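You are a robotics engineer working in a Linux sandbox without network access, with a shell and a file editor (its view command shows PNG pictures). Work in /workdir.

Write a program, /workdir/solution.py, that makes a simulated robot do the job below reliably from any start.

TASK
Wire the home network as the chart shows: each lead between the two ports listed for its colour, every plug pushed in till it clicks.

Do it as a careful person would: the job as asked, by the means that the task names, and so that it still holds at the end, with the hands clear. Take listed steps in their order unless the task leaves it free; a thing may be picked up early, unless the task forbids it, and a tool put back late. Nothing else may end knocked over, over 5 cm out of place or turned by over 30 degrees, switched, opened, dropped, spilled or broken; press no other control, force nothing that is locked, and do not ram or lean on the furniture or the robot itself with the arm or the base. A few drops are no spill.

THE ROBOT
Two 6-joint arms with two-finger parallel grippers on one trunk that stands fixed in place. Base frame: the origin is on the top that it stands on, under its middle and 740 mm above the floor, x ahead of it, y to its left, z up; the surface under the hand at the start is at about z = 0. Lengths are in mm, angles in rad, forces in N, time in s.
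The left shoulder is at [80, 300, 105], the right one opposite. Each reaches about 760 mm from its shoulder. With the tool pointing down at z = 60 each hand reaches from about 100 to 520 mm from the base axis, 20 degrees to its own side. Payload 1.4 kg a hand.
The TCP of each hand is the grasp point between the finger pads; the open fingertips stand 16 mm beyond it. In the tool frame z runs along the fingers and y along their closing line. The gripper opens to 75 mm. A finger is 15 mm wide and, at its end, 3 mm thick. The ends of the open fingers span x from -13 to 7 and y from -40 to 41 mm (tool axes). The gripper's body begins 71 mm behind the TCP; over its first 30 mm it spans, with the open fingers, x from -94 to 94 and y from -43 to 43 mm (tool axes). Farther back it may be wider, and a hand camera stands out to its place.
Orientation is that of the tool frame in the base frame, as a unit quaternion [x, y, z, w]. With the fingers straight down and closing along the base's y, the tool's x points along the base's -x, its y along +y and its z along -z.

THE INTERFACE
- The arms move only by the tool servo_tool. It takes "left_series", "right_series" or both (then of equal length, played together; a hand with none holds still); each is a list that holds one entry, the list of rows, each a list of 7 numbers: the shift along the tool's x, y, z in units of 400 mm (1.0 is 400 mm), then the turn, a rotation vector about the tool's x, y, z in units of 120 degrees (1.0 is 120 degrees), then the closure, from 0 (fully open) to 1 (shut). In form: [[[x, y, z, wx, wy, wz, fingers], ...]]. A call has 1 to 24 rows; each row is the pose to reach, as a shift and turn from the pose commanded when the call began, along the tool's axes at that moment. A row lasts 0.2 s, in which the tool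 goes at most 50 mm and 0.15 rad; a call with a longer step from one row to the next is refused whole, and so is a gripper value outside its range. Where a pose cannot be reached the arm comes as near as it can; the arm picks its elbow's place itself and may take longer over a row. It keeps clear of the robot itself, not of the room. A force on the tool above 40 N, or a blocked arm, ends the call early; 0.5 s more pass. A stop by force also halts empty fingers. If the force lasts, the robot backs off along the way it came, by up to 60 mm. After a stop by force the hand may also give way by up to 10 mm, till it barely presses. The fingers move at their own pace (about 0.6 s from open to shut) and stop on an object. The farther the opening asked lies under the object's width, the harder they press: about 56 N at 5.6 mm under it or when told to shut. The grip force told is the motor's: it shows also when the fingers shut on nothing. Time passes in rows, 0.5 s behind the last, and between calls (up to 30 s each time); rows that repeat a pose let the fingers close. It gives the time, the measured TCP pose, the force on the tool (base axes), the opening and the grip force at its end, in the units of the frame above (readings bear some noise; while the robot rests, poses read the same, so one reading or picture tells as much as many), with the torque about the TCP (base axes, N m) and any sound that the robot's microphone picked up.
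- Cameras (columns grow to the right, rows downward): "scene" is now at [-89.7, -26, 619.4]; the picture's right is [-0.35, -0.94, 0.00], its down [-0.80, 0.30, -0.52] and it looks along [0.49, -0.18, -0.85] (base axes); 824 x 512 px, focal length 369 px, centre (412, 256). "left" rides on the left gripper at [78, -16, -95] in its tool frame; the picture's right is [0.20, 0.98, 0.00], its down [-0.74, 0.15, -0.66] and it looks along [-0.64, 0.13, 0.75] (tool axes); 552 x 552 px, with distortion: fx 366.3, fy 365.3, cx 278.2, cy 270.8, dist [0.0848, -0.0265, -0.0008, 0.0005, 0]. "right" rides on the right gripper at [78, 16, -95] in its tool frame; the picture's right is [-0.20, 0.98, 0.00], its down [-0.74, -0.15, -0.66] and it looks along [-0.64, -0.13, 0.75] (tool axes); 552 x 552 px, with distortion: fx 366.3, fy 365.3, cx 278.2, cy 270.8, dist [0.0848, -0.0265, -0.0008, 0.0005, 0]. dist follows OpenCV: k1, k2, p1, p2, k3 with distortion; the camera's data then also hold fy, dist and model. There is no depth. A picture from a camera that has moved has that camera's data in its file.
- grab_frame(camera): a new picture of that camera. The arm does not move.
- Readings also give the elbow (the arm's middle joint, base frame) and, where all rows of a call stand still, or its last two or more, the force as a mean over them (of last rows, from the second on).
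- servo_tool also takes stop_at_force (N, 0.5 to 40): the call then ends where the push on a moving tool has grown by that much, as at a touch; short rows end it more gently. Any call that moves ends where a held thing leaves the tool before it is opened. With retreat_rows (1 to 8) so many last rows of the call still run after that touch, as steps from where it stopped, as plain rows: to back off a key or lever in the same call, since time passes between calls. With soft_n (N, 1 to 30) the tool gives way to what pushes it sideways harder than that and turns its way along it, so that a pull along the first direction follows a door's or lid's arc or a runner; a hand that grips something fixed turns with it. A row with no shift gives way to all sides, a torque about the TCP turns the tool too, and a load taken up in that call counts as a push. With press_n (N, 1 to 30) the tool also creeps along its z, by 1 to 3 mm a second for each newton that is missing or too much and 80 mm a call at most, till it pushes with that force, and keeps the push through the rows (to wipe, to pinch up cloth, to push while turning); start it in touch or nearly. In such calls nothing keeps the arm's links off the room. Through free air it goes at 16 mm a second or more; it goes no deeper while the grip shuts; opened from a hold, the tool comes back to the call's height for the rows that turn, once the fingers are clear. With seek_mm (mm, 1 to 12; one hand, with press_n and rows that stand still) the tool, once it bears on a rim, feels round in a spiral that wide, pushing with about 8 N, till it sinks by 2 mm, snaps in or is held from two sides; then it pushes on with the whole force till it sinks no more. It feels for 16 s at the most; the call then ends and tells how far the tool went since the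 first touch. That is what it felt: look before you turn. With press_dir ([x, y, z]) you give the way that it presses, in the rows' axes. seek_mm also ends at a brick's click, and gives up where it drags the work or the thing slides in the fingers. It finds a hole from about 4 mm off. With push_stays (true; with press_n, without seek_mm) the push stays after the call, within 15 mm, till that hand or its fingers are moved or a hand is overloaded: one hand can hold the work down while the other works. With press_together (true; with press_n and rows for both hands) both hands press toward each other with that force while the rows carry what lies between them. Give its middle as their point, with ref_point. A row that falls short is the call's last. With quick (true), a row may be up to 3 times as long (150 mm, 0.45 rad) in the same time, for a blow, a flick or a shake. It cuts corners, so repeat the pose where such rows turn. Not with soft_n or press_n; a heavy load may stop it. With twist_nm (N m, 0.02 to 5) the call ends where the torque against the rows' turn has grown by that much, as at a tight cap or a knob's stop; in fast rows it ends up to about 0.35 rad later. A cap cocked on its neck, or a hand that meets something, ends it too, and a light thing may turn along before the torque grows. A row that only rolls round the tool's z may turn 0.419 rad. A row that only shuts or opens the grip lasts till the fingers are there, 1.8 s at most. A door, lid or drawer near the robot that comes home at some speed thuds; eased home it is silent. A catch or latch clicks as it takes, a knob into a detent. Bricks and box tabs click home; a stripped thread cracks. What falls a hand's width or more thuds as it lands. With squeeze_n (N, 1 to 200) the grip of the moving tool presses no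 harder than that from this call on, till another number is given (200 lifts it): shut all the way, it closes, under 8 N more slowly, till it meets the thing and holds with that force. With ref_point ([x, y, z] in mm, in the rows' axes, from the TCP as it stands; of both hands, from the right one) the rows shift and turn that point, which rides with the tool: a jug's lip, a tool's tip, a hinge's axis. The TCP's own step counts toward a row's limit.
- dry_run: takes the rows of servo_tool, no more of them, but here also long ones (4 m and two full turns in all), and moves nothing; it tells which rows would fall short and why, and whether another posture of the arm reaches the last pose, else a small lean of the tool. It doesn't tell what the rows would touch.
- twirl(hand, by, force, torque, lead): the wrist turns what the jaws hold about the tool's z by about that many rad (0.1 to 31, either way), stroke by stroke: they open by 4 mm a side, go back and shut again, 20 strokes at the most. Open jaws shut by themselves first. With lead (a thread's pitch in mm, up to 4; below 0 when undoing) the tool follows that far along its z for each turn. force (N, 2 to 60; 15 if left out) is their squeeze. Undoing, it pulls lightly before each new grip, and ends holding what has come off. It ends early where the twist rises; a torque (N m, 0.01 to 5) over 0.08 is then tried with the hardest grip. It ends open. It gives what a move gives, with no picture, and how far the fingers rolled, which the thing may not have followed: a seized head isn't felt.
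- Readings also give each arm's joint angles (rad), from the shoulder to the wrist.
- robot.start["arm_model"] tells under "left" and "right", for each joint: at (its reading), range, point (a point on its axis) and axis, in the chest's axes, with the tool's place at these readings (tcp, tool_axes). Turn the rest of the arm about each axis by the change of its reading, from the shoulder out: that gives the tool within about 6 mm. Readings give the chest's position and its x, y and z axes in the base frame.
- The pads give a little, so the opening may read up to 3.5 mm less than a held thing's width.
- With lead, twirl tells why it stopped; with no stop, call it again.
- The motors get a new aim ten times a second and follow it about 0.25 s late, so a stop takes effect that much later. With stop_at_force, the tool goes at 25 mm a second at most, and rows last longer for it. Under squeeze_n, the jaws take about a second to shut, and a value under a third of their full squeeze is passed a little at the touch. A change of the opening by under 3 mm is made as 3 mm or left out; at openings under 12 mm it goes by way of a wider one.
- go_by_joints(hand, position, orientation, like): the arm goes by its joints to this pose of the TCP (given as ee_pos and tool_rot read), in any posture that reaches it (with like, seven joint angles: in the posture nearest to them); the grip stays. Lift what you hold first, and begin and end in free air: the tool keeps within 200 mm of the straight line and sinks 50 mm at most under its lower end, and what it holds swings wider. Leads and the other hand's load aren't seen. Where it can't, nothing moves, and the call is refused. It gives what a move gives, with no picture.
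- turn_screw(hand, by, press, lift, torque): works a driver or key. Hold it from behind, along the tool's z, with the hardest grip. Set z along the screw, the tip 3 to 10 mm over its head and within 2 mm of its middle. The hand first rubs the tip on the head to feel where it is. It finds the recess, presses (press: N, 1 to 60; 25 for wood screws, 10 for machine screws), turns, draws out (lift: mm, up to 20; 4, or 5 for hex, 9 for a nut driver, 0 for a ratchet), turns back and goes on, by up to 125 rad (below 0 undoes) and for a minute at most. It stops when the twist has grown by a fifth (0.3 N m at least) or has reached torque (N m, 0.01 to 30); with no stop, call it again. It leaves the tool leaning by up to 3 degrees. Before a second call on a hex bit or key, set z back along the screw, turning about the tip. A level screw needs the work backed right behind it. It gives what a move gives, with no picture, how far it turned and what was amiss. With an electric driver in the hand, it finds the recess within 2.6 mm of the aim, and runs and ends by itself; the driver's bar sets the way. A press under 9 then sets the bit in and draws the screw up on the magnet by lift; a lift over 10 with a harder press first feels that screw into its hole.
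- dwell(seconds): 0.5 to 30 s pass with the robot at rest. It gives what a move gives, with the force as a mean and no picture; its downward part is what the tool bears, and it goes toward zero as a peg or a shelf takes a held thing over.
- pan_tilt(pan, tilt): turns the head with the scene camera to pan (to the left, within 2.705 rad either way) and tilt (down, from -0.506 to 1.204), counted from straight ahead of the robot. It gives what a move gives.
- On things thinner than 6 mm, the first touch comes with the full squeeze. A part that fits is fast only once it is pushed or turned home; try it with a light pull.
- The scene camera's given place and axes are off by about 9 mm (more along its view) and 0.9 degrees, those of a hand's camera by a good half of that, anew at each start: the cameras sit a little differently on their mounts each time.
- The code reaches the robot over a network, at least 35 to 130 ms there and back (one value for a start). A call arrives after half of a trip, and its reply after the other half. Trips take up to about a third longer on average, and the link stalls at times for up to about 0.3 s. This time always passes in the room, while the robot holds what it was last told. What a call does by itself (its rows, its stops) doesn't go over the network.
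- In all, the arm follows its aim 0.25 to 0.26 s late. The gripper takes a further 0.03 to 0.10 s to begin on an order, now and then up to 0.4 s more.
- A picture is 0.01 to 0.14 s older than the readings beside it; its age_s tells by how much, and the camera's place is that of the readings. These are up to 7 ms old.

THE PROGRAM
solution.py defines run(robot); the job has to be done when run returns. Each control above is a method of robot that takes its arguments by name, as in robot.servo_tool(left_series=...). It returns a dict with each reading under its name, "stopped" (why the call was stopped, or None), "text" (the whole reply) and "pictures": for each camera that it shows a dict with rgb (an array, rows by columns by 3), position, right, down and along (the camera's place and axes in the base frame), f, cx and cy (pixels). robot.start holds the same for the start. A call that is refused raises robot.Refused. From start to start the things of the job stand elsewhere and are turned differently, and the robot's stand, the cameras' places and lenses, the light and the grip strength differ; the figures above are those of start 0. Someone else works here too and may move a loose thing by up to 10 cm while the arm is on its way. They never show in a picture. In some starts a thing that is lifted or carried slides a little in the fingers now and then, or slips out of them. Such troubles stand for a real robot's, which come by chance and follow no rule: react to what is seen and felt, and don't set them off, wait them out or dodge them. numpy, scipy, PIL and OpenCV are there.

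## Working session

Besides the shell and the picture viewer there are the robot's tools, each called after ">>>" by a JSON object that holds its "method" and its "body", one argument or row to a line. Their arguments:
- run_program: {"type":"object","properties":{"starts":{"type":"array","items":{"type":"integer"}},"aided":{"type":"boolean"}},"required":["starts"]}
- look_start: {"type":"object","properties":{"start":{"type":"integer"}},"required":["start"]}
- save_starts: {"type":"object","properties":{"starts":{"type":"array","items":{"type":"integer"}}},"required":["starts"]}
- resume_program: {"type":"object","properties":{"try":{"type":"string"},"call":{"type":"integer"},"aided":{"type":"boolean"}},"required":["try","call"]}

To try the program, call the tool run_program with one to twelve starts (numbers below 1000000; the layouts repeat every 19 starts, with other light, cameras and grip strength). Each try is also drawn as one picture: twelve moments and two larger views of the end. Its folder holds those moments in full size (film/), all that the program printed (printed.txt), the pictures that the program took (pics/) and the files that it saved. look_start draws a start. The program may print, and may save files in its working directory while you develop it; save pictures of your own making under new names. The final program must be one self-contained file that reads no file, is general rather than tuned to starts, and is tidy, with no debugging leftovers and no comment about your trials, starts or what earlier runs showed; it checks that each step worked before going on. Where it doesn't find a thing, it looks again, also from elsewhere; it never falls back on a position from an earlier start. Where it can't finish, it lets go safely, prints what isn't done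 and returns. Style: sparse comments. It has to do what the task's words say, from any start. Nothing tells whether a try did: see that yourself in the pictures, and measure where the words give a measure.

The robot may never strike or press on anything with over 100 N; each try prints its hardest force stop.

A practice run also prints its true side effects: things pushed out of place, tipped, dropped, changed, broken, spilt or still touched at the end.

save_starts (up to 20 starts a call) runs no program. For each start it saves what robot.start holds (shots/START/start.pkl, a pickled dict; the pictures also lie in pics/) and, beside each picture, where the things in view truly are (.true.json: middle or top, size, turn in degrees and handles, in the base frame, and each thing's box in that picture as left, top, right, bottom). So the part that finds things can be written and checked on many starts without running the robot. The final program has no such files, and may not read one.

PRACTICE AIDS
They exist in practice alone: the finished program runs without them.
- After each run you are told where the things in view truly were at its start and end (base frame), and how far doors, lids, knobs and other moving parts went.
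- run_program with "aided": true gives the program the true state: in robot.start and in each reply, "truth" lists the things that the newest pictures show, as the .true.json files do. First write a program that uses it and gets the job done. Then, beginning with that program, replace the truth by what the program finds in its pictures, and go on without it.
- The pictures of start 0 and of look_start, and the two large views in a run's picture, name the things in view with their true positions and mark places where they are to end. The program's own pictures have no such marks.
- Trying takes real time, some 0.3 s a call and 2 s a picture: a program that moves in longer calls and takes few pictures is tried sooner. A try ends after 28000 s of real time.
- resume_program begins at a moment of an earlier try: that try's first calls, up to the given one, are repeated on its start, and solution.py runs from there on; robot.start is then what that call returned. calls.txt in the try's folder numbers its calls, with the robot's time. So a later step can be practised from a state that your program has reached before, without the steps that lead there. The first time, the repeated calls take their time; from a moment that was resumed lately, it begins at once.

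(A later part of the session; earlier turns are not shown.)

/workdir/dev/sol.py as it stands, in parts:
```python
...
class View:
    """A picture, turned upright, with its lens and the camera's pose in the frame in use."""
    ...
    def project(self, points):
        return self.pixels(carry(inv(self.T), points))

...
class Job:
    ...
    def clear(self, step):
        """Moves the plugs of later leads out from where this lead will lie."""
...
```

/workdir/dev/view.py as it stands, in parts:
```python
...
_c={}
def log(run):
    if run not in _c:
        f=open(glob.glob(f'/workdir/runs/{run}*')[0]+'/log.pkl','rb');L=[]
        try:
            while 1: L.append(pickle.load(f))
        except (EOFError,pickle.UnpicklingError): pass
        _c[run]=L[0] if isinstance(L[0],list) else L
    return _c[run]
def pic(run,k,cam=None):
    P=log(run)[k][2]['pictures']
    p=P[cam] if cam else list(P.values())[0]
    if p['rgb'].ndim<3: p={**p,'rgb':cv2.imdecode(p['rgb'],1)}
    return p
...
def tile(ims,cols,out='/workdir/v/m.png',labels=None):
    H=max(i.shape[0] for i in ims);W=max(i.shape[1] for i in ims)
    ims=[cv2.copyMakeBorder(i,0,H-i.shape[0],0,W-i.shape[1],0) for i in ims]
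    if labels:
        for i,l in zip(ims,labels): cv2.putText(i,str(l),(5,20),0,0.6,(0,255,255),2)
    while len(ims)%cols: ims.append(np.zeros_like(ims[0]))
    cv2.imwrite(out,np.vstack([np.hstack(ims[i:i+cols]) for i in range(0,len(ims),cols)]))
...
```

```bash
cd /workdir && cat src/e_kin.py src/f_arm.py; cat dev/har.py; cat dev/su.py; cat dev/mis.sh dev/tr.sh
```

```text
# ---------------------------------------------------------------- kinematics

JOINTS = [0, 1, 3, 4, 5, 6]


class Chain:
    def __init__(self, model, chest):
        self.at = np.array(model["at"])[JOINTS]
        self.points = np.array(model["point"])[JOINTS] + chest
        self.axes = unit(np.array(model["axis"])[JOINTS])
        self.limits = np.array(model["range"])[JOINTS]
        self.tool = pose(Rotation.from_matrix(np.array(model["tool_axes"]).T).as_matrix(), model["tcp"] + chest)

    def forward(self, q):
        """The tool's pose and the Jacobian at the TCP."""
        T, axes, points = np.eye(4), [], []
        for axis, point, angle in zip(self.axes, self.points, q - self.at):
            axes.append(T[:3, :3] @ axis)
            points.append(carry(T, point))
            rot = cv2.Rodrigues(axis * angle)[0]
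            T = T @ pose(rot, point - rot @ point)
        T = T @ self.tool
        axes = np.array(axes)
        return T, np.vstack([np.cross(axes, T[:3, 3] - np.array(points)).T, axes.T])

    def inverse(self, T, q, zeros):
        """The joint angles for a pose, and how far they fall short of it."""
        scale = np.array([1, 1, 1, 60, 60, 60.0])
        for _ in range(50):
            now, J = self.forward(q + zeros)
            miss = scale * np.r_[T[:3, 3] - now[:3, 3], Rotation.from_matrix(T[:3, :3] @ now[:3, :3].T).as_rotvec()]
            if np.linalg.norm(miss) < 0.01:
                break
            J = J * scale[:, None]
            step = np.linalg.solve(J.T @ J + 20 * np.eye(6), J.T @ miss)
            J = J * (q != np.where(step < 0, *self.limits.T))
            step = np.linalg.solve(J.T @ J + 20 * np.eye(6), J.T @ miss)
            if np.abs(step).max() < 1e-5:
                break
            q = np.clip(q + step * min(1, 0.4 / np.abs(step).max()), *self.limits.T)
        return q, np.linalg.norm(miss)


# ---------------------------------------------------------------- an arm

# How far friction and weight hold each joint off its aim, and the joints' springs (N mm a rad).
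LAG = np.array([6.5, 17, 16, 15, 15, 14]) * 1e-3
SAG = np.array([0, 2.5, 2.5, 0, 0, 0]) * 1e-3
SHAKE = LAG * [1, 1, -1, -1, 1, 1]
STIFFNESS = np.array([80, 80, 80, 11, 11, 11]) * 1e3
OPEN = 75.0
DOWN = pose(np.diag([-1.0, 1.0, -1.0]))
# Spreads of the base's place, the joints' zeros, the tool's place and a part that changes from pose to pose.
DOUBT = np.r_[14, 8, 3, 0.005, 0.005, 0.025, [0.035] * 6, [1.0] * 3, [0.008] * 3, [1.3] * 3, [0.005] * 3]
PLAY = np.r_[[0.7] * 3, [0.003] * 3]
STRAIN = np.r_[[2.0] * 3, [0.008] * 3]


class Mishap(Exception):
    """A step that did not work."""


def hand_pose(position, yaw=0.0, tilt=0.0):
    """The tool with its fingers leaning forward by tilt."""
    return shift(*position) @ turn(yaw, -tilt) @ DOWN


class Arm:
    """Moves the fingers to poses in the row frame, and learns from the ports where they truly are."""

    def __init__(self, robot, side, base, plugged):
        self.robot, self.side, self.base, self.plugged = robot, side, base, plugged
        self.chain = Chain(robot.start["arm_model"][side], np.array(robot.start["chest position"]))
        self.note(robot.start)
        self.aim = self.q.copy()
        self.opening, self.clicked, self.stopped = OPEN, False, False
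        self.held, self.colour = None, None
        self.told_mount = inv(self.chain.forward(self.q)[0]) @ View(robot.start["pictures"][side]).told
        self.mount = self.told_mount
        self.error, self.doubt = np.zeros(24), np.diag(DOUBT ** 2)
        self.sighted_at = self.tool()

    def note(self, reply):
        self.width = reply[self.side + "_width"]
        q = np.array(reply[self.side + "_joint angles"])[JOINTS]
        T, J = self.chain.forward(q)
        miss = np.array(reply[self.side + "_ee_pos"]) - T[:3, 3]
        self.q = q + J[:3].T @ np.linalg.solve(J[:3] @ J[:3].T + 1e4 * np.eye(3), miss)

    def listen(self, reply):
        self.clicked |= any(sound in str(reply.get("heard")) for sound in ("snap", "click"))

    def tool(self, q=None, error=None):
        q, e = self.q if q is None else q, self.error if error is None else error
        return twist(e[:6]) @ self.base @ self.chain.forward(q + e[6:12])[0] @ twist(e[12:18] + e[18:])

    def joints(self, tool, near=None):
        """The readings at which the fingers are at this pose, and how far they fall short."""
        e = self.error
        T = inv(twist(e[:6]) @ self.base) @ tool @ inv(twist(e[12:18] + e[18:]))
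        return self.chain.inverse(T, self.q if near is None else near, e[6:12])

    def reaches(self, tool, spare=0.04):
        """Whether the arm can take this pose, with so much to spare in its joints and clear of its own shoulder."""
        q, short = self.joints(tool, self.chain.at)
        room = np.minimum(q - self.chain.limits[:, 0], self.chain.limits[:, 1] - q).min()
        parts = carry(self.chain.forward(q)[0], [(0, 0, 0), self.told_mount[:3, 3], (0, 0, -150), (0, 0, -250)])
        gaps = np.linalg.norm(parts - self.chain.points[0] - (0, 0, 25), axis=1)
        return short < 0.5 and room > spare and (gaps > (175, 106, 130, 130)).all()

    def rows(self, aims):
        origin, closure = inv(self.chain.forward(self.aim)[0]), float(np.clip(1 - self.opening / OPEN, 0, 1))
        units = [400] * 3 + [120 * DEG] * 3
        return [[*map(float, untwist(origin @ self.chain.forward(q)[0]) / units), closure] for q in aims]

    def play(self, aims):
        """Sends joint aims as rows, in as many calls as they need. False if a call was stopped."""
        aims = self.spaced(aims)
        for first in range(0, len(aims), 24):
            part = aims[first:first + 24]
            try:
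                reply = self.robot.servo_tool(**{self.side + "_series": [self.rows(part)]})
            except self.robot.Refused as refusal:
                raise Mishap("a move was refused") from refusal
            self.note(reply)
            self.listen(reply)
            if reply["stopped"]:
                self.aim, self.stopped = self.q.copy(), True
                return False
            self.aim = part[-1]
        return True

    def path(self, *legs):
        """Joint aims for straight legs, each a pose and its mm a row, leading each joint by what its friction takes.

        Gives the aims, and the angles that the joints should then have.
        """
        here, q = self.tool(), self.q
        lead = np.clip(self.aim - q + SAG, -LAG, LAG)
        aims, run = [], np.zeros(6)
        for target, pace in legs:
            way, spin = target[:3, 3] - here[:3, 3], untwist(inv(here) @ target)[3:]
            count = int(max(np.linalg.norm(way) / pace, np.linalg.norm(spin) / min(0.09, pace / 200))) + 1
            for k in np.arange(1, count + 1) / count:
                tool = shift(*k * way) @ here @ twist(np.r_[0, 0, 0, k * spin])
                step, short = self.joints(tool, q)
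                if short > 0.5:
                    step, short = min((step, short), self.joints(tool, self.chain.at), key=lambda pair: pair[1])
                if short > (15 if k == 1 and target is legs[-1][0] else 40):
                    raise Mishap("out of reach")
                run = np.where(run * (step - q) < 0, 0, run) + step - q
                lead = np.where(np.abs(run) > 0.002, np.sign(run) * LAG, lead)
                aims.append(np.clip(step + lead - SAG, *self.chain.limits.T))
                q = step
            here = target
        return aims, q

    def move(self, *targets, pace=30.0, rest=2, settle=False):
        """Goes through these poses. To settle, a fading shake lets the joints slip to the middle of their friction's band."""
        aims, q = self.path(*[(target, pace) for target in targets])
        if settle:
            aims += [q - SAG + SHAKE * a * (-1) ** k for k, a in enumerate(np.linspace(1.9, 0.7, 8))] + [q - SAG]
        else:
            aims += aims[-1:] * rest
        return self.play(aims)

    def regain(self):
        """After a stop the robot's aim is not known. In free air, it is where the joints settle."""
        self.stopped = False
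        self.play([self.aim + SHAKE * a * (-1) ** k for k, a in enumerate(np.linspace(2.2, 0.6, 12))] + [self.aim] * 2)
        self.aim = self.q - SAG

    def bearing(self, q, wrench):
        """How far the aims lie off the angles q for the held plug to press with this force and torque at its nose."""
        T, J = self.chain.forward(q + self.error[6:12])
        nose = T[:3, :3] @ self.held[:3]
        force, torque = nose[:, :3] @ wrench[:3], nose[:, :3] @ wrench[3:]
        return J.T @ np.r_[force, np.cross(nose[:, 3], force) + torque] / STIFFNESS

    def spaced(self, aims):
        """The aims with more between them where a row would be too long."""
        out, last = [], self.aim
        for q in aims:
            d = untwist(inv(self.chain.forward(last)[0]) @ self.chain.forward(q)[0])
            count = int(max(np.linalg.norm(d[:3]) / 45, np.linalg.norm(d[3:]) / 0.135)) + 1
            out += [last + (q - last) * (k + 1) / count for k in range(count)]
            last = q
        return out

    def grip(self, opening, rows=3):
        self.opening = opening
        self.play([self.aim] * rows)

    def picture(self):
        reply = self.robot.grab_frame(camera=self.side)
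        self.listen(reply)
        view = View(reply["pictures"][self.side])
        view.T = self.tool() @ self.mount
        hide_fingers(view, self.mount, self.width)
        balance(view)
        return view

    def look(self, learn=True):
        """A picture from the hand, placed by the ports where they show."""
        view = self.picture()
        for port, colour in self.plugged.items():
            hide_plug(view, colour, seat(port, shape_of(colour).nose[0]))
        clear = view.hidden.copy()
        if self.held is not None:
            hide_plug(view, self.colour, self.tool() @ self.held)
        view.placed = self.sight(view, learn)
        view.hidden = clear
        return view

    def expect(self):
        """How the errors show in the tool's pose, and the spread of that pose."""
        here = self.tool()
        keep = np.r_[np.ones(18), [np.exp(-np.linalg.norm(here[:3, 3] - self.sighted_at[:3, 3]) / 120)] * 6]
        self.error = self.error * keep
        self.doubt = self.doubt * np.outer(keep, keep) + np.diag((1 - keep ** 2) * DOUBT ** 2)
        self.sighted_at = here = self.tool()
        H = np.array([untwist(inv(here) @ self.tool(error=self.error + 1e-5 * e)) / 1e-5 for e in np.eye(24)]).T
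        return H, H @ self.doubt @ H.T + np.diag(PLAY ** 2)

    def sight(self, view, learn=True, start=None):
        """Sets the view's pose by the ports that it shows, and learns from that unless the arm is strained."""
        H, spread = self.expect()
        view.T = self.tool() @ self.mount
        loose = spread if learn else spread + np.diag(STRAIN ** 2)
        T, info, ports, cases = fit_row(view, view.T if start is None else start, view.T, loose, inv(self.mount),
                                        [4, 3, 2, 1.5], 13 if start is None else 4)
        if ports.sum() < max(8, 0.45 * len(ports)) or ports.sum() + cases.sum() < 24:
            return False
        if learn:
            gain = self.doubt @ H.T @ np.linalg.inv(spread)
            self.error = self.error + gain @ untwist(inv(self.tool()) @ T @ inv(self.mount))
            self.doubt = self.doubt - gain @ (spread - np.linalg.inv(info)) @ gain.T
        view.T = T
        return True
"""dev harness: logs calls of the skills."""
import sys,functools,pickle,time
sys.path.insert(0,'/workdir/dev')
import sol
from sol import *
from trace_ import Proxy,Handover
R=[None];OUT=[None];depth=[0]
def f6(T): return np.r_[T[:3,3],angles(T)/DEG]
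def short(a):
    if isinstance(a,np.ndarray):
        if a.shape==(4,4): return '<'+' '.join('%.1f'%v for v in f6(a)[:3])+' | '+' '.join('%.0f'%v for v in f6(a)[3:])+'>'
        if a.dtype==bool: return f'{a.sum()}/{len(a)}'
        if a.size<10: return '['+' '.join('%.2f'%v for v in a.ravel())+']'
        return '.'
    if a is ANYWHERE: return 'ANY'
    if isinstance(a,(list,tuple)): return '('+','.join(short(x) for x in a[:6])+')'
    if isinstance(a,dict): return '{'+','.join(f'{short(k)}:{short(v)}' for k,v in a.items())+'}'
    if isinstance(a,Arm): return a.side[0].upper()
    if isinstance(a,(float,np.floating)): return '%.2f'%a
    if isinstance(a,(str,int,bool,np.bool_,np.integer)) or a is None: return str(a)
    return '.'
_t=[0]
def CLOCK(t):
    _t[0]=(t or {}).get('clock',_t[0]);return _t[0]
def say(*a):
    r=R[0];t=getattr(r,'last',None) if 'last' in r.__dict__ else None
    print('%4d %4.0f'%(r.n-1,CLOCK(t)),' '*depth[0],*a,file=OUT[0],flush=True)
def watch(owner,name,enter=True,after=None,args=True):
    f=getattr(owner,name)
    @functools.wraps(f)
    def g(*a,**k):
        s=name+(' '+' '.join(short(x) for x in a if short(x)!='.') if args else '')
        if enter: say(s)
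        depth[0]+=1
        try: r=f(*a,**k)
        except Mishap as e:
            depth[0]-=1;say(name,'MISHAP',e);raise
        depth[0]-=1
        x=after(r,*a,**k) if after else ''
        if x is not None and (not enter or r is not None or x): say((name if enter else s),'->',short(r),x)
        return r
    setattr(owner,name,g)
def fit_note(r,view,colour,*a,**k):
    R[0].put(('plug',getattr(view,'k',0),dict(T=view.T,P=r[0],colour=colour)))
def after_play(r,a,aims):
    reply=R[0].last;t=reply['text']
    if not r: return 'STOP '+str(reply['stopped'])[:150]
    if 'short' in t: return 'SHORT '+t[max(0,t.find('short')-80):][:200].replace('\n',' ')
    if reply.get('heard') and reply['heard']!='snap': return 'heard '+str(reply['heard'])
def after_look(v,arm,learn=True):
    R[0].put(('note',v.k,dict(T=v.T,mount=arm.mount,width=arm.width,side=arm.side,placed=v.placed,held=arm.held,tool=arm.tool())))
    return None if v.placed else 'NOT PLACED'
def after_picture(v,arm): v.k=R[0].n-1
def start(robot,**k):
    R[0]=robot=Proxy(robot,**k);OUT[0]=open('trace.txt','w')
    watch(Arm,'play',False,after_play,False);watch(sol,'fit_plug',False,fit_note,False)
    watch(Surroundings,'fingers',False,lambda r,s,*a:'COVERED' if s.covered else '',False)
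    watch(Arm,'look',False,after_look);watch(Arm,'picture',False,after_picture);watch(Arm,'regain')
    watch(Hand,'shut',False,lambda r,a:'w %.1f'%a.width)
    held=lambda r,a,*x,**k:'held '+short(turn(0,-TILT)@DOWN@shift(-5,0,-16)@a.held) if a.held is not None else ''
    watch(Hand,'pick');watch(Hand,'refit',False,held);watch(sol,'latch_up',False,None,False);watch(Job,'latch_side');watch(Hand,'flank');watch(Hand,'descend',False,lambda r,*a:None if r else 'LANDED',False)
    for n in('lay','plug_in','push_home','roll','put_down'): watch(Hand,n)
    watch(Hand,'rock',False,lambda r,a,*x,**k:str(np.round((a.aim-a.q)[3]*1000))+' snap'*a.clicked)
    watch(Hand,'offset',False);watch(sol,'shortfall',False,lambda r,v,*a:'k=%d'%v.k)
    for n in('locate','move_plug','clear','plug_end','turn_over','inspect','mend'): watch(Job,n)
    def seen(r,job): robot.put(('note','scene',dict(T=job.head,k=robot.n-1,base=job.base)));return 'k=%d'%(robot.n-2)
    watch(Job,'overview',False,seen);watch(Job,'landing',False)
    for n in EXTRA: watch(*n)
    return robot
EXTRA=[]
def main(robot,act=None,**k):
    robot=start(robot,**k);job=None
    try:
        job=Job(robot);(act or Job.run)(job);job.overview()
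    finally:
        if job: print('plugged',len(job.plugged),'failures',{k:v for k,v in job.failures.items() if v},'cpu %.0f'%time.process_time(),'clock %.0f'%_t[0])
# python3 su.py RUN [from] [count] [colour]: one line per pick; runs of clean insertions are folded
import sys,re,glob
run=sys.argv[1];a=int(sys.argv[2]) if len(sys.argv)>2 else 0;n=int(sys.argv[3]) if len(sys.argv)>3 else 40;only=sys.argv[4] if len(sys.argv)>4 else None
def P(s):
    v=[float(x) for x in s.replace('|','').split()];return '<%.0f %.0f %.0f|%.0f %.0f>'%tuple(v[:5])
out=[];cur=None;prev=False
for l in open(glob.glob(f'/workdir/runs/{run}*')[0]+'/trace.txt'):
    w=l.split()
    if len(w)<3 or not w[0].isdigit(): continue
    k=int(w[0]);m=re.findall(r'<(.*?)>',l)
    if 'MISHAP' in l:
        if not prev and out: out[-1]+=' !!'+w[2]+':'+l.split('MISHAP')[1].strip().replace('the ','').replace('plug ','')[:16]
        prev=True;continue
    prev=False
    if w[2]=='pick' and w[3] in 'LR':
        h=re.search(r'\(([-\d.]+),([-\d.]+)\)',l).groups()
        out.append(f'{k} {w[4]} {w[3]} {P(m[0])}'+(' light' if float(h[0])<.3 else '')+(' h%.0f'%(float(h[1])*57.3) if float(h[1]) else '')+(' ANY' if 'ANY' in l else ''))
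    elif not out: continue
    elif w[2]=='fingers':
        v=w[4].strip('()').split(',');out[-1]+=(' at%s'%v[0] if v[0]!='0' else '')+(' shallow' if v[1]!='0' else '')+(' room%.1f'%float(v[4]) if float(v[4])<4 else '')+(' COV' if 'COV' in l else '')
    elif 'LANDED' in l: out[-1]+=' L'
    elif w[2]=='shut': out[-1]+=' w'+w[-1]
    elif w[2]=='pick' and w[3]=='->' and w[4]!='0': out[-1]+=' '+['','SIDE','INV'][int(w[4])]
    elif w[2] in('lay','roll') and w[3] in 'LR': out[-1]+=f' {w[2]}{P(m[-1])}'
    elif w[2]=='plug_in' and w[3] in 'LR': out[-1]+=' > '+w[4][:2]+w[5][:3]
    elif w[2]=='rock': out[-1]+='*' if 'snap' in l else '.'
    elif w[2]=='push_home' and w[3] in 'LR': out[-1]+=' push'
    elif w[2]=='flank' and w[3]=='->': out[-1]+=' flank'+w[4]
    elif w[2]=='mend' and 'MIS' not in l: out[-1]+=' MEND '+w[3][:2]+w[4][:3]
    elif w[2]=='play' and 'STOP' in l: out[-1]+=' STOP'
    elif w[2]=='play' and 'heard' in l: out[-1]+=' ('+l.split('heard')[1].strip()[:14]+')'
    elif w[2]=='shortfall' and w[7] not in('0.00','None') and float(w[7])>1.5: out[-1]+=f' short:{w[4][:2]}{w[5][:3]}={w[7]}'
res=[]
for o in out:
    if int(o.split()[0])<a or only and only not in o: continue
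    g=re.fullmatch(r'(\d+) (\w+) [LR] <[^>]*>(?: h\S+| at\S+| COV| ANY)* w\S+ (?:> (\w+)\.*\*|(lay)<[^>]*>)',o)
    if g and not only:
        s=g[2][:3]+'>'+(g[3] or 'lay')
        if res and res[-1].startswith('ok'): res[-1]+=' '+s
        else: res.append('ok '+g[1]+' '+s)
    else: res.append(o)
print('\n'.join(res[:n]))
# sh dev/mis.sh NNN : innermost mishaps per start
for d in /workdir/runs/$1_*; do echo "${d##*start}: $(awk '/MISHAP/{if(!p){s=$0;sub(/^ *[0-9]+ +[0-9]+ +/,"",s);sub(/ MISHAP/,":",s);print s};p=1;next}{p=0}' $d/trace.txt | sort | uniq -c | sort -rn | awk '{$1=$1};1' | tr '\n' ';') LANDED $(grep -c LANDED $d/trace.txt) moves $(grep -c ' lay [LR]' $d/trace.txt)"; done
# sh dev/tr.sh RUN [from] [count] [width]
grep -v -E "overview|offset|rock.*[0-9] $| locate [a-z]*$|clear|landing|latch_up|refit|pick -> 0|inspect|plug_end|move_plug MIS|turn_over MIS|regain|shortfall.*(0\.00|None)" /workdir/runs/$1/trace.txt | awk -v a=${2:-0} '$1>=a' | head -${3:-60} | sed -E 's/ +/ /g; s/\.[0-9] / /g; s/\(0.52,0.00\)//; s/descend -> False //; s/-> None //' | cut -c1-${4:-150}
```

```bash
cd /workdir && for s in 39 40 42; do echo "=== $s"; python3 dev/su.py 034_start$s 0 34; done
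```

```text
=== 39
ok 165 gre>lay pin>lay
370 green R <-100 -73 6|-13 -1> ANY shallow w12.8 lay<-240 -152 6|0 0>
ok 419 pur>lay
482 purple R <-52 -50 5|33 -2> w13.0 > sw7.* !!move_plug:no place to lay  !!move_plug:no place to lay  !!move_plug:no place to lay  !!move_plug:no place to lay  !!move_plug:no place to lay  !!move_plug:no place to lay  !!move_plug:no place to lay  !!move_plug:no place to lay  !!move_plug:no place to lay  !!move_plug:no place to lay  !!move_plug:no place to lay  !!move_plug:no place to lay  !!move_plug:no place to lay  !!move_plug:no place to lay 
1326 pink R <-61 -279 14|7 -9> w13.3 > sw6. !!plug_in:missed its port lay<-60 -49 6|1 0>
1491 pink L <-33 -28 11|30 -5> ANY at12 room3.7 w13.0 lay<-200 -288 6|-88 0>
1754 pink L <-182 -299 3|-94 -1> !!pick:is not there
ok 1948 pin>lay
2019 pink L <-184 -258 7|-32 -1> at4 room1.2 w13.0 > sw6.*
ok 2075 pin>lay pin>paE
2154 teal R <-68 -436 6|-8 -1> room2.1 w13.0 > sw8.... push w0.0 !!push_home:slipped
ok 2258 tea>sw8
2301 teal R <-110 -417 2|-82 4> light ANY w13.2 lay<-152 -352 6|-82 0>
2352 black R <-98 -358 3|3 1> h22 room2.8 w14.8 > baUSB......*
2434 black R <-108 -298 2|69 0> at6 w15.1 > seUSB........ !!plug_in:missed its port lay<-60 -396 4|0 0>
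ok 2523 bla>seUSB pur>lay
2626 teal R <-138 -335 3|-77 4> w13.0 > seLAN.... push w13.3*
ok 2690 blu>paD
2737 blue R <-114 -54 3|67 7> at6 room-0.8 !!pick:no room for fing
2745 blue R <-114 -54 3|67 7> ANY at15 room2.8 w13.3 lay<-64 16 6|35 0>
ok 2783 blu>sw5 ora>paA ora>sw4
2925 red L <-28 144 5|-18 -2> light ANY w13.0 INV lay<-204 120 6|0 0>
ok 2968 red>lay
3045 yellow L <-92 238 2|7 1> room2.1 w11.2 SIDE flank2 flank-0.90
3090 yellow L <-92 238 2|7 1> light room2.6 w11.2 SIDE roll<-67 194 42|-30 0>
ok 3125 yel>sw1 yel>fiLAN
3207 red L <-203 54 10|-85 -1> room-0.3 !!pick:no room for fing
3223 red L <-203 54 10|-85 -1> ANY room-1.2 L L w13.2 lay<-240 80 6|0 0> (thud)
3259 red L <-234 66 8|-86 2> h-22 room3.2 L L w13.3 > moLAN..*
3374 red L <-122 357 -6|121 18> !!pick:is not there
3404 red L <-128 356 0|131 1> h-22 at2 w6.5 !!pick:grip missed
3556 red L <-124 361 -6|116 19> light ANY w0.0 !!pick:grip missed
3649 red L <-113 367 -6|119 3> !!pick:is not there
3683 red L <-115 367 -6|119 3> w6.1 !!pick:grip missed
=== 40
148 green R <-91 -108 4|2 -2> ANY shallow w12.6 lay<-216 -120 6|0 0>
ok 194 blu>lay pur>sw7 pur>paC pin>sw6 pin>paE tea>sw8 bla>baUSB
501 black R <-3 -317 4|22 0> L L L STOP w14.0 !!plug_end:slipped
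536 black R <-2 -317 3|23 1> L L L STOP w19.4 !!pick:grip missed
572 black R <-2 -317 2|23 1> light ANY STOP !!pick:arm was stopped
590 black R <-2 -317 3|23 0> L L L STOP w17.6 !!pick:grip missed
633 black R <-2 -317 2|23 1> L L L STOP w20.2 !!pick:grip missed
677 black R <-3 -317 3|23 0> L L L STOP w1.4 !!pick:grip missed
721 black R <-2 -317 2|23 0> ANY L L L STOP w13.0 SIDE !!move_plug:slipped
756 black R <-1 -317 2|22 1> L L L STOP w7.9 SIDE
789 black R <-1 -317 2|22 1> light STOP !!pick:arm was stopped
810 black R <-2 -317 3|23 0> L L L STOP w20.5 !!pick:grip missed
843 black R <-2 -317 3|23 0> L L L STOP w20.2 !!pick:grip missed
877 black R <-2 -317 2|23 1> ANY L L L w0.0 !!pick:grip missed
916 black R <-2 -317 2|23 1> L L L STOP w17.6 !!pick:grip missed
948 black R <-2 -317 2|23 1> L L L STOP w0.0 !!pick:grip missed
980 black R <-2 -317 3|23 1> L L L STOP w19.4 !!pick:grip missed
1015 black R <-2 -317 2|23 1> light ANY STOP !!pick:arm was stopped
1038 black R <-2 -317 3|23 1> ANY L L L STOP w16.9 !!pick:grip missed
1074 black R <-3 -317 3|23 1> ANY L L L w0.0 !!pick:grip missed
1101 black R <-2 -317 3|23 0> light ANY at-2 L STOP L !!descend:arm was stopped
1121 black R <-3 -318 3|22 1> ANY L L L STOP w19.8 !!pick:grip missed
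1285 teal R <-140 -467 7|-95 3> room1.2 w13.3 > seLAN.... push w13.0*
1354 blue R <-151 -53 6|-21 -1> room-0.8 !!pick:no room for fing
1369 blue L <-151 -53 6|-21 -1> ANY at-26 room3.1 w4.3 SIDE lay<-228 -104 6|0 0>
1600 blue R <-224 -129 17|-20 -7> w13.3 > paD... !!plug_in:missed its port lay<-60 -267 6|0 0>
ok 1795 blu>lay
2129 blue R <-187 -8 5|74 4> at2 w13.7 > paD. !!plug_in:missed its port lay<-60 -267 6|0 0>
2307 blue R <-61 -261 25|7 -8> light ANY at15 w12.6 INV lay<-180 -296 6|0 0>
ok 2336 blu>paD
2375 blue R <-10 -212 4|8 4> at6 room1.2 L w12.6 > sw5.... push w13.3*
ok 2452 gre>lay ora>paA
2539 orange L <-49 125 5|60 -2> room-0.3 !!pick:no room for fing
2547 orange L <-49 125 5|60 -2> ANY at-31 room1.1 L L L w2.9 SIDE lay<-56 48 6|35 0>
=== 42
ok 173 gre>lay pur>sw7 pur>paC pin>sw6
376 pink R <-45 -297 5|-46 -2> at4 room1.2 w13.0 > paE..... push w13.0*
ok 430 tea>sw8 tea>lay
525 black L <-57 -234 -1|-3 8> ANY room-1.2 w15.0 lay<-200 -264 4|-68 0> (pop)
789 black L <-250 -236 2|-73 2> ANY w15.0 lay<-252 -264 4|0 0> !!move_plug:no place to lay  !!move_plug:no place to lay  !!move_plug:no place to lay 
1590 black L <-228 -230 1|-61 -1> ANY !!pick:is not there
1767 black L <-228 -231 -1|-61 -0> ANY L L L w0.0 !!pick:grip missed
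2055 black L <-226 -233 -0|-60 0> light ANY w15.0 lay<-228 -208 4|0 0>
2376 black R <-224 -230 2|-43 2> h22 L L L w0.0 !!pick:grip missed
2469 black R <-181 -171 4|-12 1> ANY COV L L L w0.0 !!pick:grip missed
2593 black R <-181 -169 1|-11 3> room-0.8 COV !!pick:no room for fing
2610 black R <-181 -169 1|-11 3> ANY at-31 COV L L L w0.0 !!pick:grip missed
2830 black R <-246 -237 16|-46 0> h22 at2 L L L w0.0 !!pick:grip missed
3039 black R <-223 -230 1|-44 2> h22 L L L w0.0 !!pick:grip missed
3231 black L <-228 -227 10|-47 8> ANY L L L w0.0 !!pick:grip missed
3636 black R <-221 -230 -1|-45 1> h22 L L L w0.0 !!pick:grip missed
3852 black R <-186 -170 4|-11 3> room-0.8 COV !!pick:no room for fing
3869 black R <-186 -170 4|-11 3> ANY w0.0 !!pick:grip missed
ok 3909 tea>seLAN blu>paD
4259 blue L <-74 -83 6|42 -4> room-1.2 COV !!pick:no room for fing
4273 blue L <-74 -83 6|42 -4> ANY at4 room-1.2 COV w2.2 !!pick:grip missed
4344 blue L <-73 -84 6|51 -1> room-1.2 !!pick:no room for fing
4351 blue L <-73 -84 6|51 -1> ANY at-31 room1.6 w2.8 SIDE lay<-64 16 6|35 0>
4377 blue R <-83 42 -4|87 -1> !!pick:is not there
4425 blue L <-84 40 -3|89 2> light ANY w17.0 !!pick:grip missed
4482 blue R <-80 41 -6|88 -2> !!pick:is not there
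4525 blue R <-82 40 -5|89 1> !!pick:is not there
4572 blue R <-82 41 -5|90 0> !!pick:is not there
4620 blue R <-83 40 -4|89 1> ANY !!pick:is not there
4667 blue R <-82 40 -3|83 2> L L w17.0 !!pick:grip missed
4726 blue R <-83 39 -2|83 2> !!pick:is not there
4769 blue R <-82 40 -5|90 1> !!pick:is not there
4817 blue R <-82 40 -5|91 1> ANY !!pick:is not there
4862 blue R <-80 40 -6|91 1> !!pick:is not there
```

```bash
cd /workdir && for s in 45 46 47 48 51 60; do echo "=== $s"; python3 dev/su.py 034_start$s 0 24; done
```

```text
=== 45
ok 172 gre>lay pin>lay
291 purple R <-1 -106 6|-1 -1> light ANY L L L w12.9 lay<-200 -320 6|-90 0>
351 purple R <-96 -149 6|-29 -2> w13.2 > sw7.* !!move_plug:no place to lay 
455 purple R <-221 -312 8|-136 3> light h180 ANY shallow w12.9 INV lay<-92 -224 6|-35 0>
ok 496 pur>paC
690 pink R <-141 -224 6|21 -0> room0.2 COV !!pick:no room for fing
704 pink R <-141 -224 6|21 -0> ANY at-31 COV w1.5 SIDE lay<-204 -208 6|0 0>
754 pink R <-174 -150 7|41 -1> L L w12.6 > sw6..*
801 pink R <-152 -254 6|-61 -3> room-0.3 !!pick:no room for fing
816 pink R <-152 -254 6|-61 -3> ANY shallow w12.9 lay<-44 -312 6|-35 0>
850 pink R <-51 -321 1|-52 7> room1.2 L L L w12.9 > paE....*
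919 teal R <-108 -418 2|22 1> room1.2 L L L w0.0 !!pick:grip missed
971 teal R <-101 -418 3|21 1> at4 room1.2 L L w12.6 > sw8..*
1020 black R <-13 -374 4|-10 2> L L L w14.7 > baUSB.. STOP. push !!push_home:arm was stopped short:baUSB=3.38 MEND baUSB push w14.7.*
1098 black R <-2 -339 4|11 1> L L L w14.7 > seUSB....*
ok 1149 tea>seLAN blu>paD
1313 blue R <-108 -120 4|39 1> at2 COV w13.2 > sw5 STOP !!plug_in:arm was stopped lay<-60 -105 6|-3 0>
1425 blue R <-53 -112 15|34 -13> room-1.2 COV !!pick:no room for fing
1439 blue R <-53 -112 15|34 -13> ANY room-1.2 COV w12.9 lay<-64 16 6|35 0>
1484 blue R <-64 17 0|59 -1> w0.0 !!pick:grip missed
1541 blue L <-65 15 3|58 -3> light ANY L L L w16.8 !!pick:grip missed
1598 blue R <-71 15 4|61 -4> w0.0 !!pick:grip missed
1650 blue R <-71 15 4|61 -4> w0.0 !!pick:grip missed
1701 blue R <-58 12 4|55 -3> w0.0 !!pick:grip missed
=== 46
150 green R <-107 -131 4|-32 -0> ANY room2.6 w13.2 lay<-220 -128 6|0 0>
ok 200 gre>lay pur>sw7 pur>paC blu>lay pin>sw6
413 pink R <-13 -335 7|-32 -3> at2 room2.1 L L L w13.2 > paE.... push w0.0 !!push_home:slipped
482 pink R <-10 -297 2|-38 4> L L L w13.2 > paE.... push w0.0 !!push_home:slipped
564 pink R <-16 -272 2|-28 7> light ANY at15 L L L w0.0 !!pick:grip missed
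608 pink R <-16 -272 1|-27 7> at4 room2.1 w13.2 > paE.... push w0.0 !!push_home:slipped
682 pink R <-18 -296 2|-38 6> w13.2 > paE.... push w0.0 !!push_home:slipped
753 pink R <-6 -284 2|-31 6> L w13.2 > paE.... push w0.0 !!push_home:slipped
ok 829 pin>lay pin>paE
916 teal R <-76 -334 3|-59 -1> at6 room0.7 w11.1 SIDE flank2
953 teal R <-76 -334 3|-59 -1> light at2 room2.6 w11.1 SIDE roll<-140 -298 39|30 0>
ok 990 tea>sw8
1695 black R <-129 -228 5|-40 19> !!pick:is not there
2304 black R <-121 -229 3|-28 2> !!pick:is not there
2924 black R <-120 -229 2|-28 2> light ANY shallow COV L L w14.6 lay<-176 -264 4|0 0>
2968 black R <-178 -265 3|-1 -0> room-1.2 COV !!pick:no room for fing
2985 black R <-178 -265 3|-1 -0> light ANY at15 COV w15.4 lay<-164 -296 4|0 0>
3027 black R <-167 -295 3|-1 2> COV w14.9 > baUSB........ !!plug_in:missed its port lay<-60 -466 4|-1 0> STOP !!lay:arm was stopped short:baUSB=1.68
3259 black R <-111 -360 3|94 1> w15.1 > baUSB.. !!plug_in:missed its port lay<-60 -469 4|-1 0>
3331 black R <-67 -463 4|5 1> at-2 room3.5 w14.6
3349 black R <-67 -463 4|5 1> light at-2 room3.0 w14.9 roll<-71 -445 42|-60 0>
3401 black R <-108 -456 2|-74 -1> ANY shallow w0.0 !!pick:grip missed
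3446 black R <-109 -457 2|-73 -0> light ANY at15 w14.9 lay<-200 -488 4|-98 0>
3519 black R <-67 -447 2|-42 -0> w14.9 > seUSB.... push w14.6*
=== 47
ok 167 gre>lay pur>sw7 pur>paC pin>sw6
324 pink R <-117 -221 6|-35 3> at2 room-0.8 !!pick:no room for fing
331 pink R <-117 -221 6|-35 3> ANY shallow w12.9 lay<-44 -312 6|-35 0>
357 pink R <-78 -293 7|-51 -2> room-1.2 !!pick:no room for fing
371 pink R <-78 -293 7|-51 -2> ANY room-1.2 w12.9 lay<-68 -320 6|-35 0>
414 pink R <-75 -296 6|-47 -2> room-1.2 !!pick:no room for fing
421 pink R <-75 -296 6|-47 -2> ANY room-1.2 w12.9 lay<-68 -320 6|-35 0>
460 pink R <-58 -284 6|-41 -0> at-2 room1.7 L L L w12.9 > paE !!plug_in:missed its port lay<-60 -291 6|1 0>
530 pink R <-32 -264 6|-28 -0> at-2 L L L w0.7 !!pick:grip missed
588 pink R <-31 -264 4|-28 -1> light ANY at-26 COV L L L w0.0 !!pick:grip missed
641 pink R <-31 -264 5|-28 -1> at4 room-1.2 COV !!pick:no room for fing
655 pink R <-31 -264 5|-28 -1> ANY at-26 COV w4.5 SIDE lay<-68 -328 6|-35 0>
684 pink R <-88 -308 5|-49 1> room-0.8 !!pick:no room for fing
698 pink R <-88 -308 5|-49 1> ANY room-0.8 w13.3 lay<-24 -320 6|-35 0>
732 pink R <-86 -298 6|-49 2> room-0.8 COV !!pick:no room for fing
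746 pink R <-86 -298 6|-49 2> ANY room-1.2 w13.6 lay<-68 -328 6|-35 0>
780 pink R <-79 -296 6|-44 2> at2 COV w12.9 INV
805 pink R <-79 -296 6|-44 2> light COV w12.9 roll<-101 -286 36|30 -0>
925 pink R <-78 -261 0|14 8> at4 COV w13.3 > paE.... push w13.3*
ok 988 tea>sw8
1042 black R <-131 -317 4|10 1> room1.2 L L L w0.0 !!pick:grip missed
1142 black R <-130 -318 3|10 1> room1.2 w15.0 > baUSB.*
1184 black R <-137 -308 4|78 1> w15.0 > seUSB.... push w14.7*
ok 1234 tea>seLAN blu>lay blu>lay
=== 48
ok 160 gre>lay pur>sw7 pur>paC pin>sw6
571 pink R <-26 -278 5|-42 -2> room-0.8 COV !!pick:no room for fing
585 pink R <-26 -278 5|-42 -2> ANY at12 shallow room1.0 COV w12.9 lay<-44 -312 6|-35 0>
ok 622 pin>paE tea>sw8
776 black R <-113 -307 2|18 1> room1.2 COV L L w14.6 > baUSB !!plug_in:missed its port lay<-60 -455 4|0 0>
858 black R <-58 -427 5|8 1> COV w15.0 > baUSB.... !!plug_in:missed its port lay<-60 -467 4|-1 0>
944 black R <-83 -445 4|-3 2> light ANY COV w15.0 lay<-112 -472 4|0 0>
983 black R <-117 -475 4|-7 2> w15.0
1001 black R <-117 -475 4|-7 2> light w15.3 roll<-116 -469 36|0 0>
ok 1035 bla>baUSB bla>seUSB
1141 teal R <-56 -460 4|-69 -2> at2 room1.2 w13.3 > seLAN..... push w13.3*
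ok 1210 blu>paD
1264 blue R <-178 -21 6|81 -0> at4 w12.9 > sw5 !!plug_in:missed its port lay<-60 -23 6|-0 0>
ok 1321 blu>sw5
1366 orange R <-61 77 5|27 -2> w12.9 > paA !!plug_in:missed its port lay<-60 -177 6|-0 0>
1424 orange R <-58 -216 2|-30 13> at6 room1.8 w13.3 > paA !!plug_in:missed its port lay<-60 -176 6|0 0>
1508 orange R <-52 -206 4|-24 11> light ANY at4 w13.3 lay<-192 -240 6|0 0>
ok 1568 ora>paA
1619 orange R <-226 -36 3|101 -0> at6 room1.6 w12.9 > sw4..*
ok 1675 red>lay yel>sw1 yel>fiLAN
1803 red L <-23 192 6|-6 -3> ANY at-31 room3.6 w3.4 SIDE lay<-212 80 6|-98 0>
1854 red L <-207 83 7|-90 0> at-2 room-1.0 !!pick:no room for fing
1862 red L <-207 83 7|-90 0> ANY at-31 w3.7 SIDE lay<-248 96 6|0 0>
1887 red L <-187 81 3|-47 1> at2 room1.9 w13.3 > moLAN.... push w0.0 !!push_home:slipped
=== 51
151 green R <-76 -68 6|0 -1> ANY at15 room3.1 w13.0 lay<-240 -40 6|0 0>
ok 193 pin>lay pur>sw7 pur>paC
360 pink R <-69 -274 6|2 -1> at4 room0.7 w13.0 > sw6..*
407 pink R <-136 -232 4|-76 9> at4 room-0.8 !!pick:no room for fing
422 pink R <-136 -232 4|-76 9> ANY at-41 w2.9 SIDE lay<-44 -312 6|-35 0>
452 pink R <-65 -298 2|-78 2> at4 room-1.2 COV !!pick:no room for fing
467 pink R <-65 -298 2|-78 2> ANY !!pick:is not there
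516 pink R <-64 -299 0|-77 3> !!pick:is not there
561 pink R <-65 -298 2|-78 2> light ANY w11.1 SIDE lay<-44 -312 6|-35 0>
598 pink R <-55 -284 5|-74 4> !!pick:is not there
645 pink R <-54 -284 4|-73 3> !!pick:is not there
690 pink R <-54 -285 4|-73 3> !!pick:is not there
736 pink R <-52 -285 2|-72 4> !!pick:is not there
784 pink R <-54 -285 4|-73 3> ANY !!pick:is not there
835 pink R <-53 -285 4|-73 4> !!pick:is not there
875 pink R <-54 -285 4|-73 3> !!pick:is not there
923 pink R <-53 -285 3|-74 2> !!pick:is not there
973 pink R <-53 -285 4|-73 3> ANY !!pick:is not there
1017 pink R <-54 -285 4|-73 3> !!pick:is not there
1060 pink R <-54 -285 5|-73 3> !!pick:is not there
ok 1110 tea>sw8
1156 black R <-95 -369 2|-17 2> at6 room-0.1 COV !!pick:no room for fing
ok 1163 bla>lay bla>baUSB
1251 black R <-105 -328 2|65 0> w14.8 > seUSB........ push w14.8*
=== 60
ok 146 gre>lay pur>sw7 pur>paC
283 blue L <-16 -41 7|-18 -2> ANY room2.6 w13.0 lay<-112 -16 6|0 0>
ok 332 pin>sw6 pin>paE tea>sw8
469 black R <-56 -368 3|-4 1> w15.1 (thud) > baUSB.*
504 black R <-58 -337 2|47 1> w15.1 > seUSB..... push w15.1*
ok 560 tea>seLAN blu>paD blu>sw5
705 orange L <-23 75 6|-17 -1> ANY room3.1 w13.3 INV lay<-24 48 6|0 0>
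738 orange R <-25 44 6|-4 -1> at-2 room0.7 w13.3 INV
757 orange L <-25 44 6|-4 -1> light w13.0 roll<-105 119 45|15 0>
802 orange L <-91 84 6|18 -3> ANY w13.0 INV lay<-216 -232 6|-72 0>
853 orange L <-112 87 7|38 -2> w13.0 INV
870 orange L <-112 87 7|38 -2> light w13.3 INV roll<-114 59 36|-45 0>
971 orange L <-102 107 7|15 -1> w13.0 INV
988 orange L <-102 107 7|15 -1> light w13.0 INV roll<-74 95 52|-60 0>
1022 orange L <-40 124 4|-9 -1> room-1.2 !!pick:no room for fing
1029 orange L <-40 124 4|-9 -1> ANY at15 w13.3 INV lay<-40 152 6|0 0>
1105 orange L <-39 156 3|-2 4> at4 room0.6 w13.0 INV
1123 orange L <-39 156 3|-2 4> light room1.6 w13.0 roll<-30 177 51|-45 0>
1240 orange L <-17 220 5|3 -1> w13.3 INV
1257 orange L <-17 220 5|3 -1> light w13.0 roll<-50 207 52|-45 0>
1344 orange L <-32 253 3|3 4> room-0.8 !!pick:no room for fing
1351 orange L <-32 253 3|3 4> ANY at15 room0.7 w13.3 lay<-28 280 6|0 0>
1459 orange L <-23 281 3|-1 5> at6 room4.0 w13.0 INV
1477 orange L <-23 281 3|-1 5> light w13.0 roll<-55 294 51|-30 0>
```

```bash
cd /workdir && cat dev/sc.py dev/view.py dev/fin.py; ls runs/034_start39 | head -20
```

```text
# python3 sc.py RUN cols k... : the table from the scene camera, enlarged (default: all scene pictures)
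from view import *
from sol import View
run=sys.argv[1];L=log(run);cols=int(sys.argv[2]);ks=list(map(int,sys.argv[3:])) or [k for k in range(len(L)) if L[k][0]=='grab_frame' and L[k][1]['camera']=='scene']
head=next(e[2]['T'] for e in L if e[0]=='note' and e[1]=='scene')
Y=list(map(float,os.environ.get('Y','400 -540').split()));s=1380/cols/(Y[0]-Y[1])
x,y=np.meshgrid(np.arange(50,-330,-1/s),np.arange(Y[0],Y[1],-1/s),indexing='ij');ims=[]
for k in ks:
    v=View(pic(run,k));v.T=head;uv=v.project(np.dstack([x,y,0*x+4])).astype(np.float32)
    ims.append(np.clip(cv2.remap(v.rgb,uv,None,cv2.INTER_CUBIC),0,255)[...,::-1].astype(np.uint8))
tile(ims,cols,labels=ks)
import cv2,numpy as np,sys,glob,pickle
import os
_c={}
def log(run):
    if run not in _c:
        f=open(glob.glob(f'/workdir/runs/{run}*')[0]+'/log.pkl','rb');L=[]
        try:
            while 1: L.append(pickle.load(f))
        except (EOFError,pickle.UnpicklingError): pass
        _c[run]=L[0] if isinstance(L[0],list) else L
    return _c[run]
def pic(run,k,cam=None):
    P=log(run)[k][2]['pictures']
    p=P[cam] if cam else list(P.values())[0]
    if p['rgb'].ndim<3: p={**p,'rgb':cv2.imdecode(p['rgb'],1)}
    return p
def img(run,k,cam=None):
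    im=pic(run,k,cam)['rgb'][:,:,::-1]
    return np.ascontiguousarray(im[::-1,::-1] if im.shape[0]==552 else im)
def crop(im,x,y,w,h,s):
    return cv2.resize(im[y:y+h,x:x+w],None,fx=s,fy=s,interpolation=cv2.INTER_CUBIC)
def tile(ims,cols,out='/workdir/v/m.png',labels=None):
    H=max(i.shape[0] for i in ims);W=max(i.shape[1] for i in ims)
    ims=[cv2.copyMakeBorder(i,0,H-i.shape[0],0,W-i.shape[1],0) for i in ims]
    if labels:
        for i,l in zip(ims,labels): cv2.putText(i,str(l),(5,20),0,0.6,(0,255,255),2)
    while len(ims)%cols: ims.append(np.zeros_like(ims[0]))
    cv2.imwrite(out,np.vstack([np.hstack(ims[i:i+cols]) for i in range(0,len(ims),cols)]))
if __name__=='__main__':
    run=sys.argv[1];cols=int(sys.argv[2]);sc=float(sys.argv[3]);ks=[]
    for a in sys.argv[4:]:
        if '-' in a: lo,hi=map(int,a.split('-')); ks+=[k for k in range(lo,min(hi+1,len(log(run)))) if log(run)[k][2].get('pictures')]
        else: ks.append(int(a))
    ims=[img(run,k) for k in ks]
    ims=[cv2.resize(i,None,fx=sc*552/i.shape[1],fy=sc*552/i.shape[1],interpolation=cv2.INTER_AREA) for i in ims]
    tile(ims,cols,labels=ks)
# python3 fin.py NNN [cols]: last scene picture of each start
from view import *
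from sol import View
runs=sorted((d.split('/')[-1] for d in glob.glob(f'/workdir/runs/{sys.argv[1]}_*')),key=lambda r:int(r.split('start')[1])%19);cols=int(sys.argv[2]) if len(sys.argv)>2 else 3
s=1500/cols/940;x,y=np.meshgrid(np.arange(50,-330,-1/s),np.arange(400,-540,-1/s),indexing='ij');ims=[]
import view
for run in runs:
    L=log(run);head=next(e[2]['T'] for e in L if e[0]=='note' and e[1]=='scene');k=[k for k in range(len(L)) if L[k][0]=='grab_frame' and L[k][1]['camera']=='scene'][-1]
    v=View(pic(run,k));v.T=head;uv=v.project(np.dstack([x,y,0*x+4])).astype(np.float32);view._c.clear()
    ims.append(np.clip(cv2.remap(v.rgb,uv,None,cv2.INTER_CUBIC),0,255)[...,::-1].astype(np.uint8))
tile(ims,cols,labels=[r[9:] for r in runs])
calls.txt
film
film.png
log.pkl
pics
printed.txt
solution.py
trace.txt
```

```bash
cd /workdir/dev && python3 - <<'E'
from view import *
from sol import View
import view
runs=sorted((d.split('/')[-1] for d in glob.glob(f'/workdir/runs/034_*')),key=lambda r:int(r.split('start')[1])%19);cols=3
s=1500/cols/940;x,y=np.meshgrid(np.arange(50,-330,-1/s),np.arange(400,-540,-1/s),indexing='ij');ims=[]
for run in runs:
    L=log(run);head=next(e[2]['T'] for e in L if e[0]=='note' and e[1]=='scene');k=[k for k in range(len(L)) if L[k][0]=='grab_frame' and L[k][1]['camera']=='scene'][0]
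    v=View(pic(run,k));v.T=head;uv=v.project(np.dstack([x,y,0*x+4])).astype(np.float32);view._c.clear()
    ims.append(np.clip(cv2.remap(v.rgb,uv,None,cv2.INTER_CUBIC),0,255)[...,::-1].astype(np.uint8))
tile(ims,cols,labels=[r[9:] for r in runs])
E
```

```text
(no output)
```

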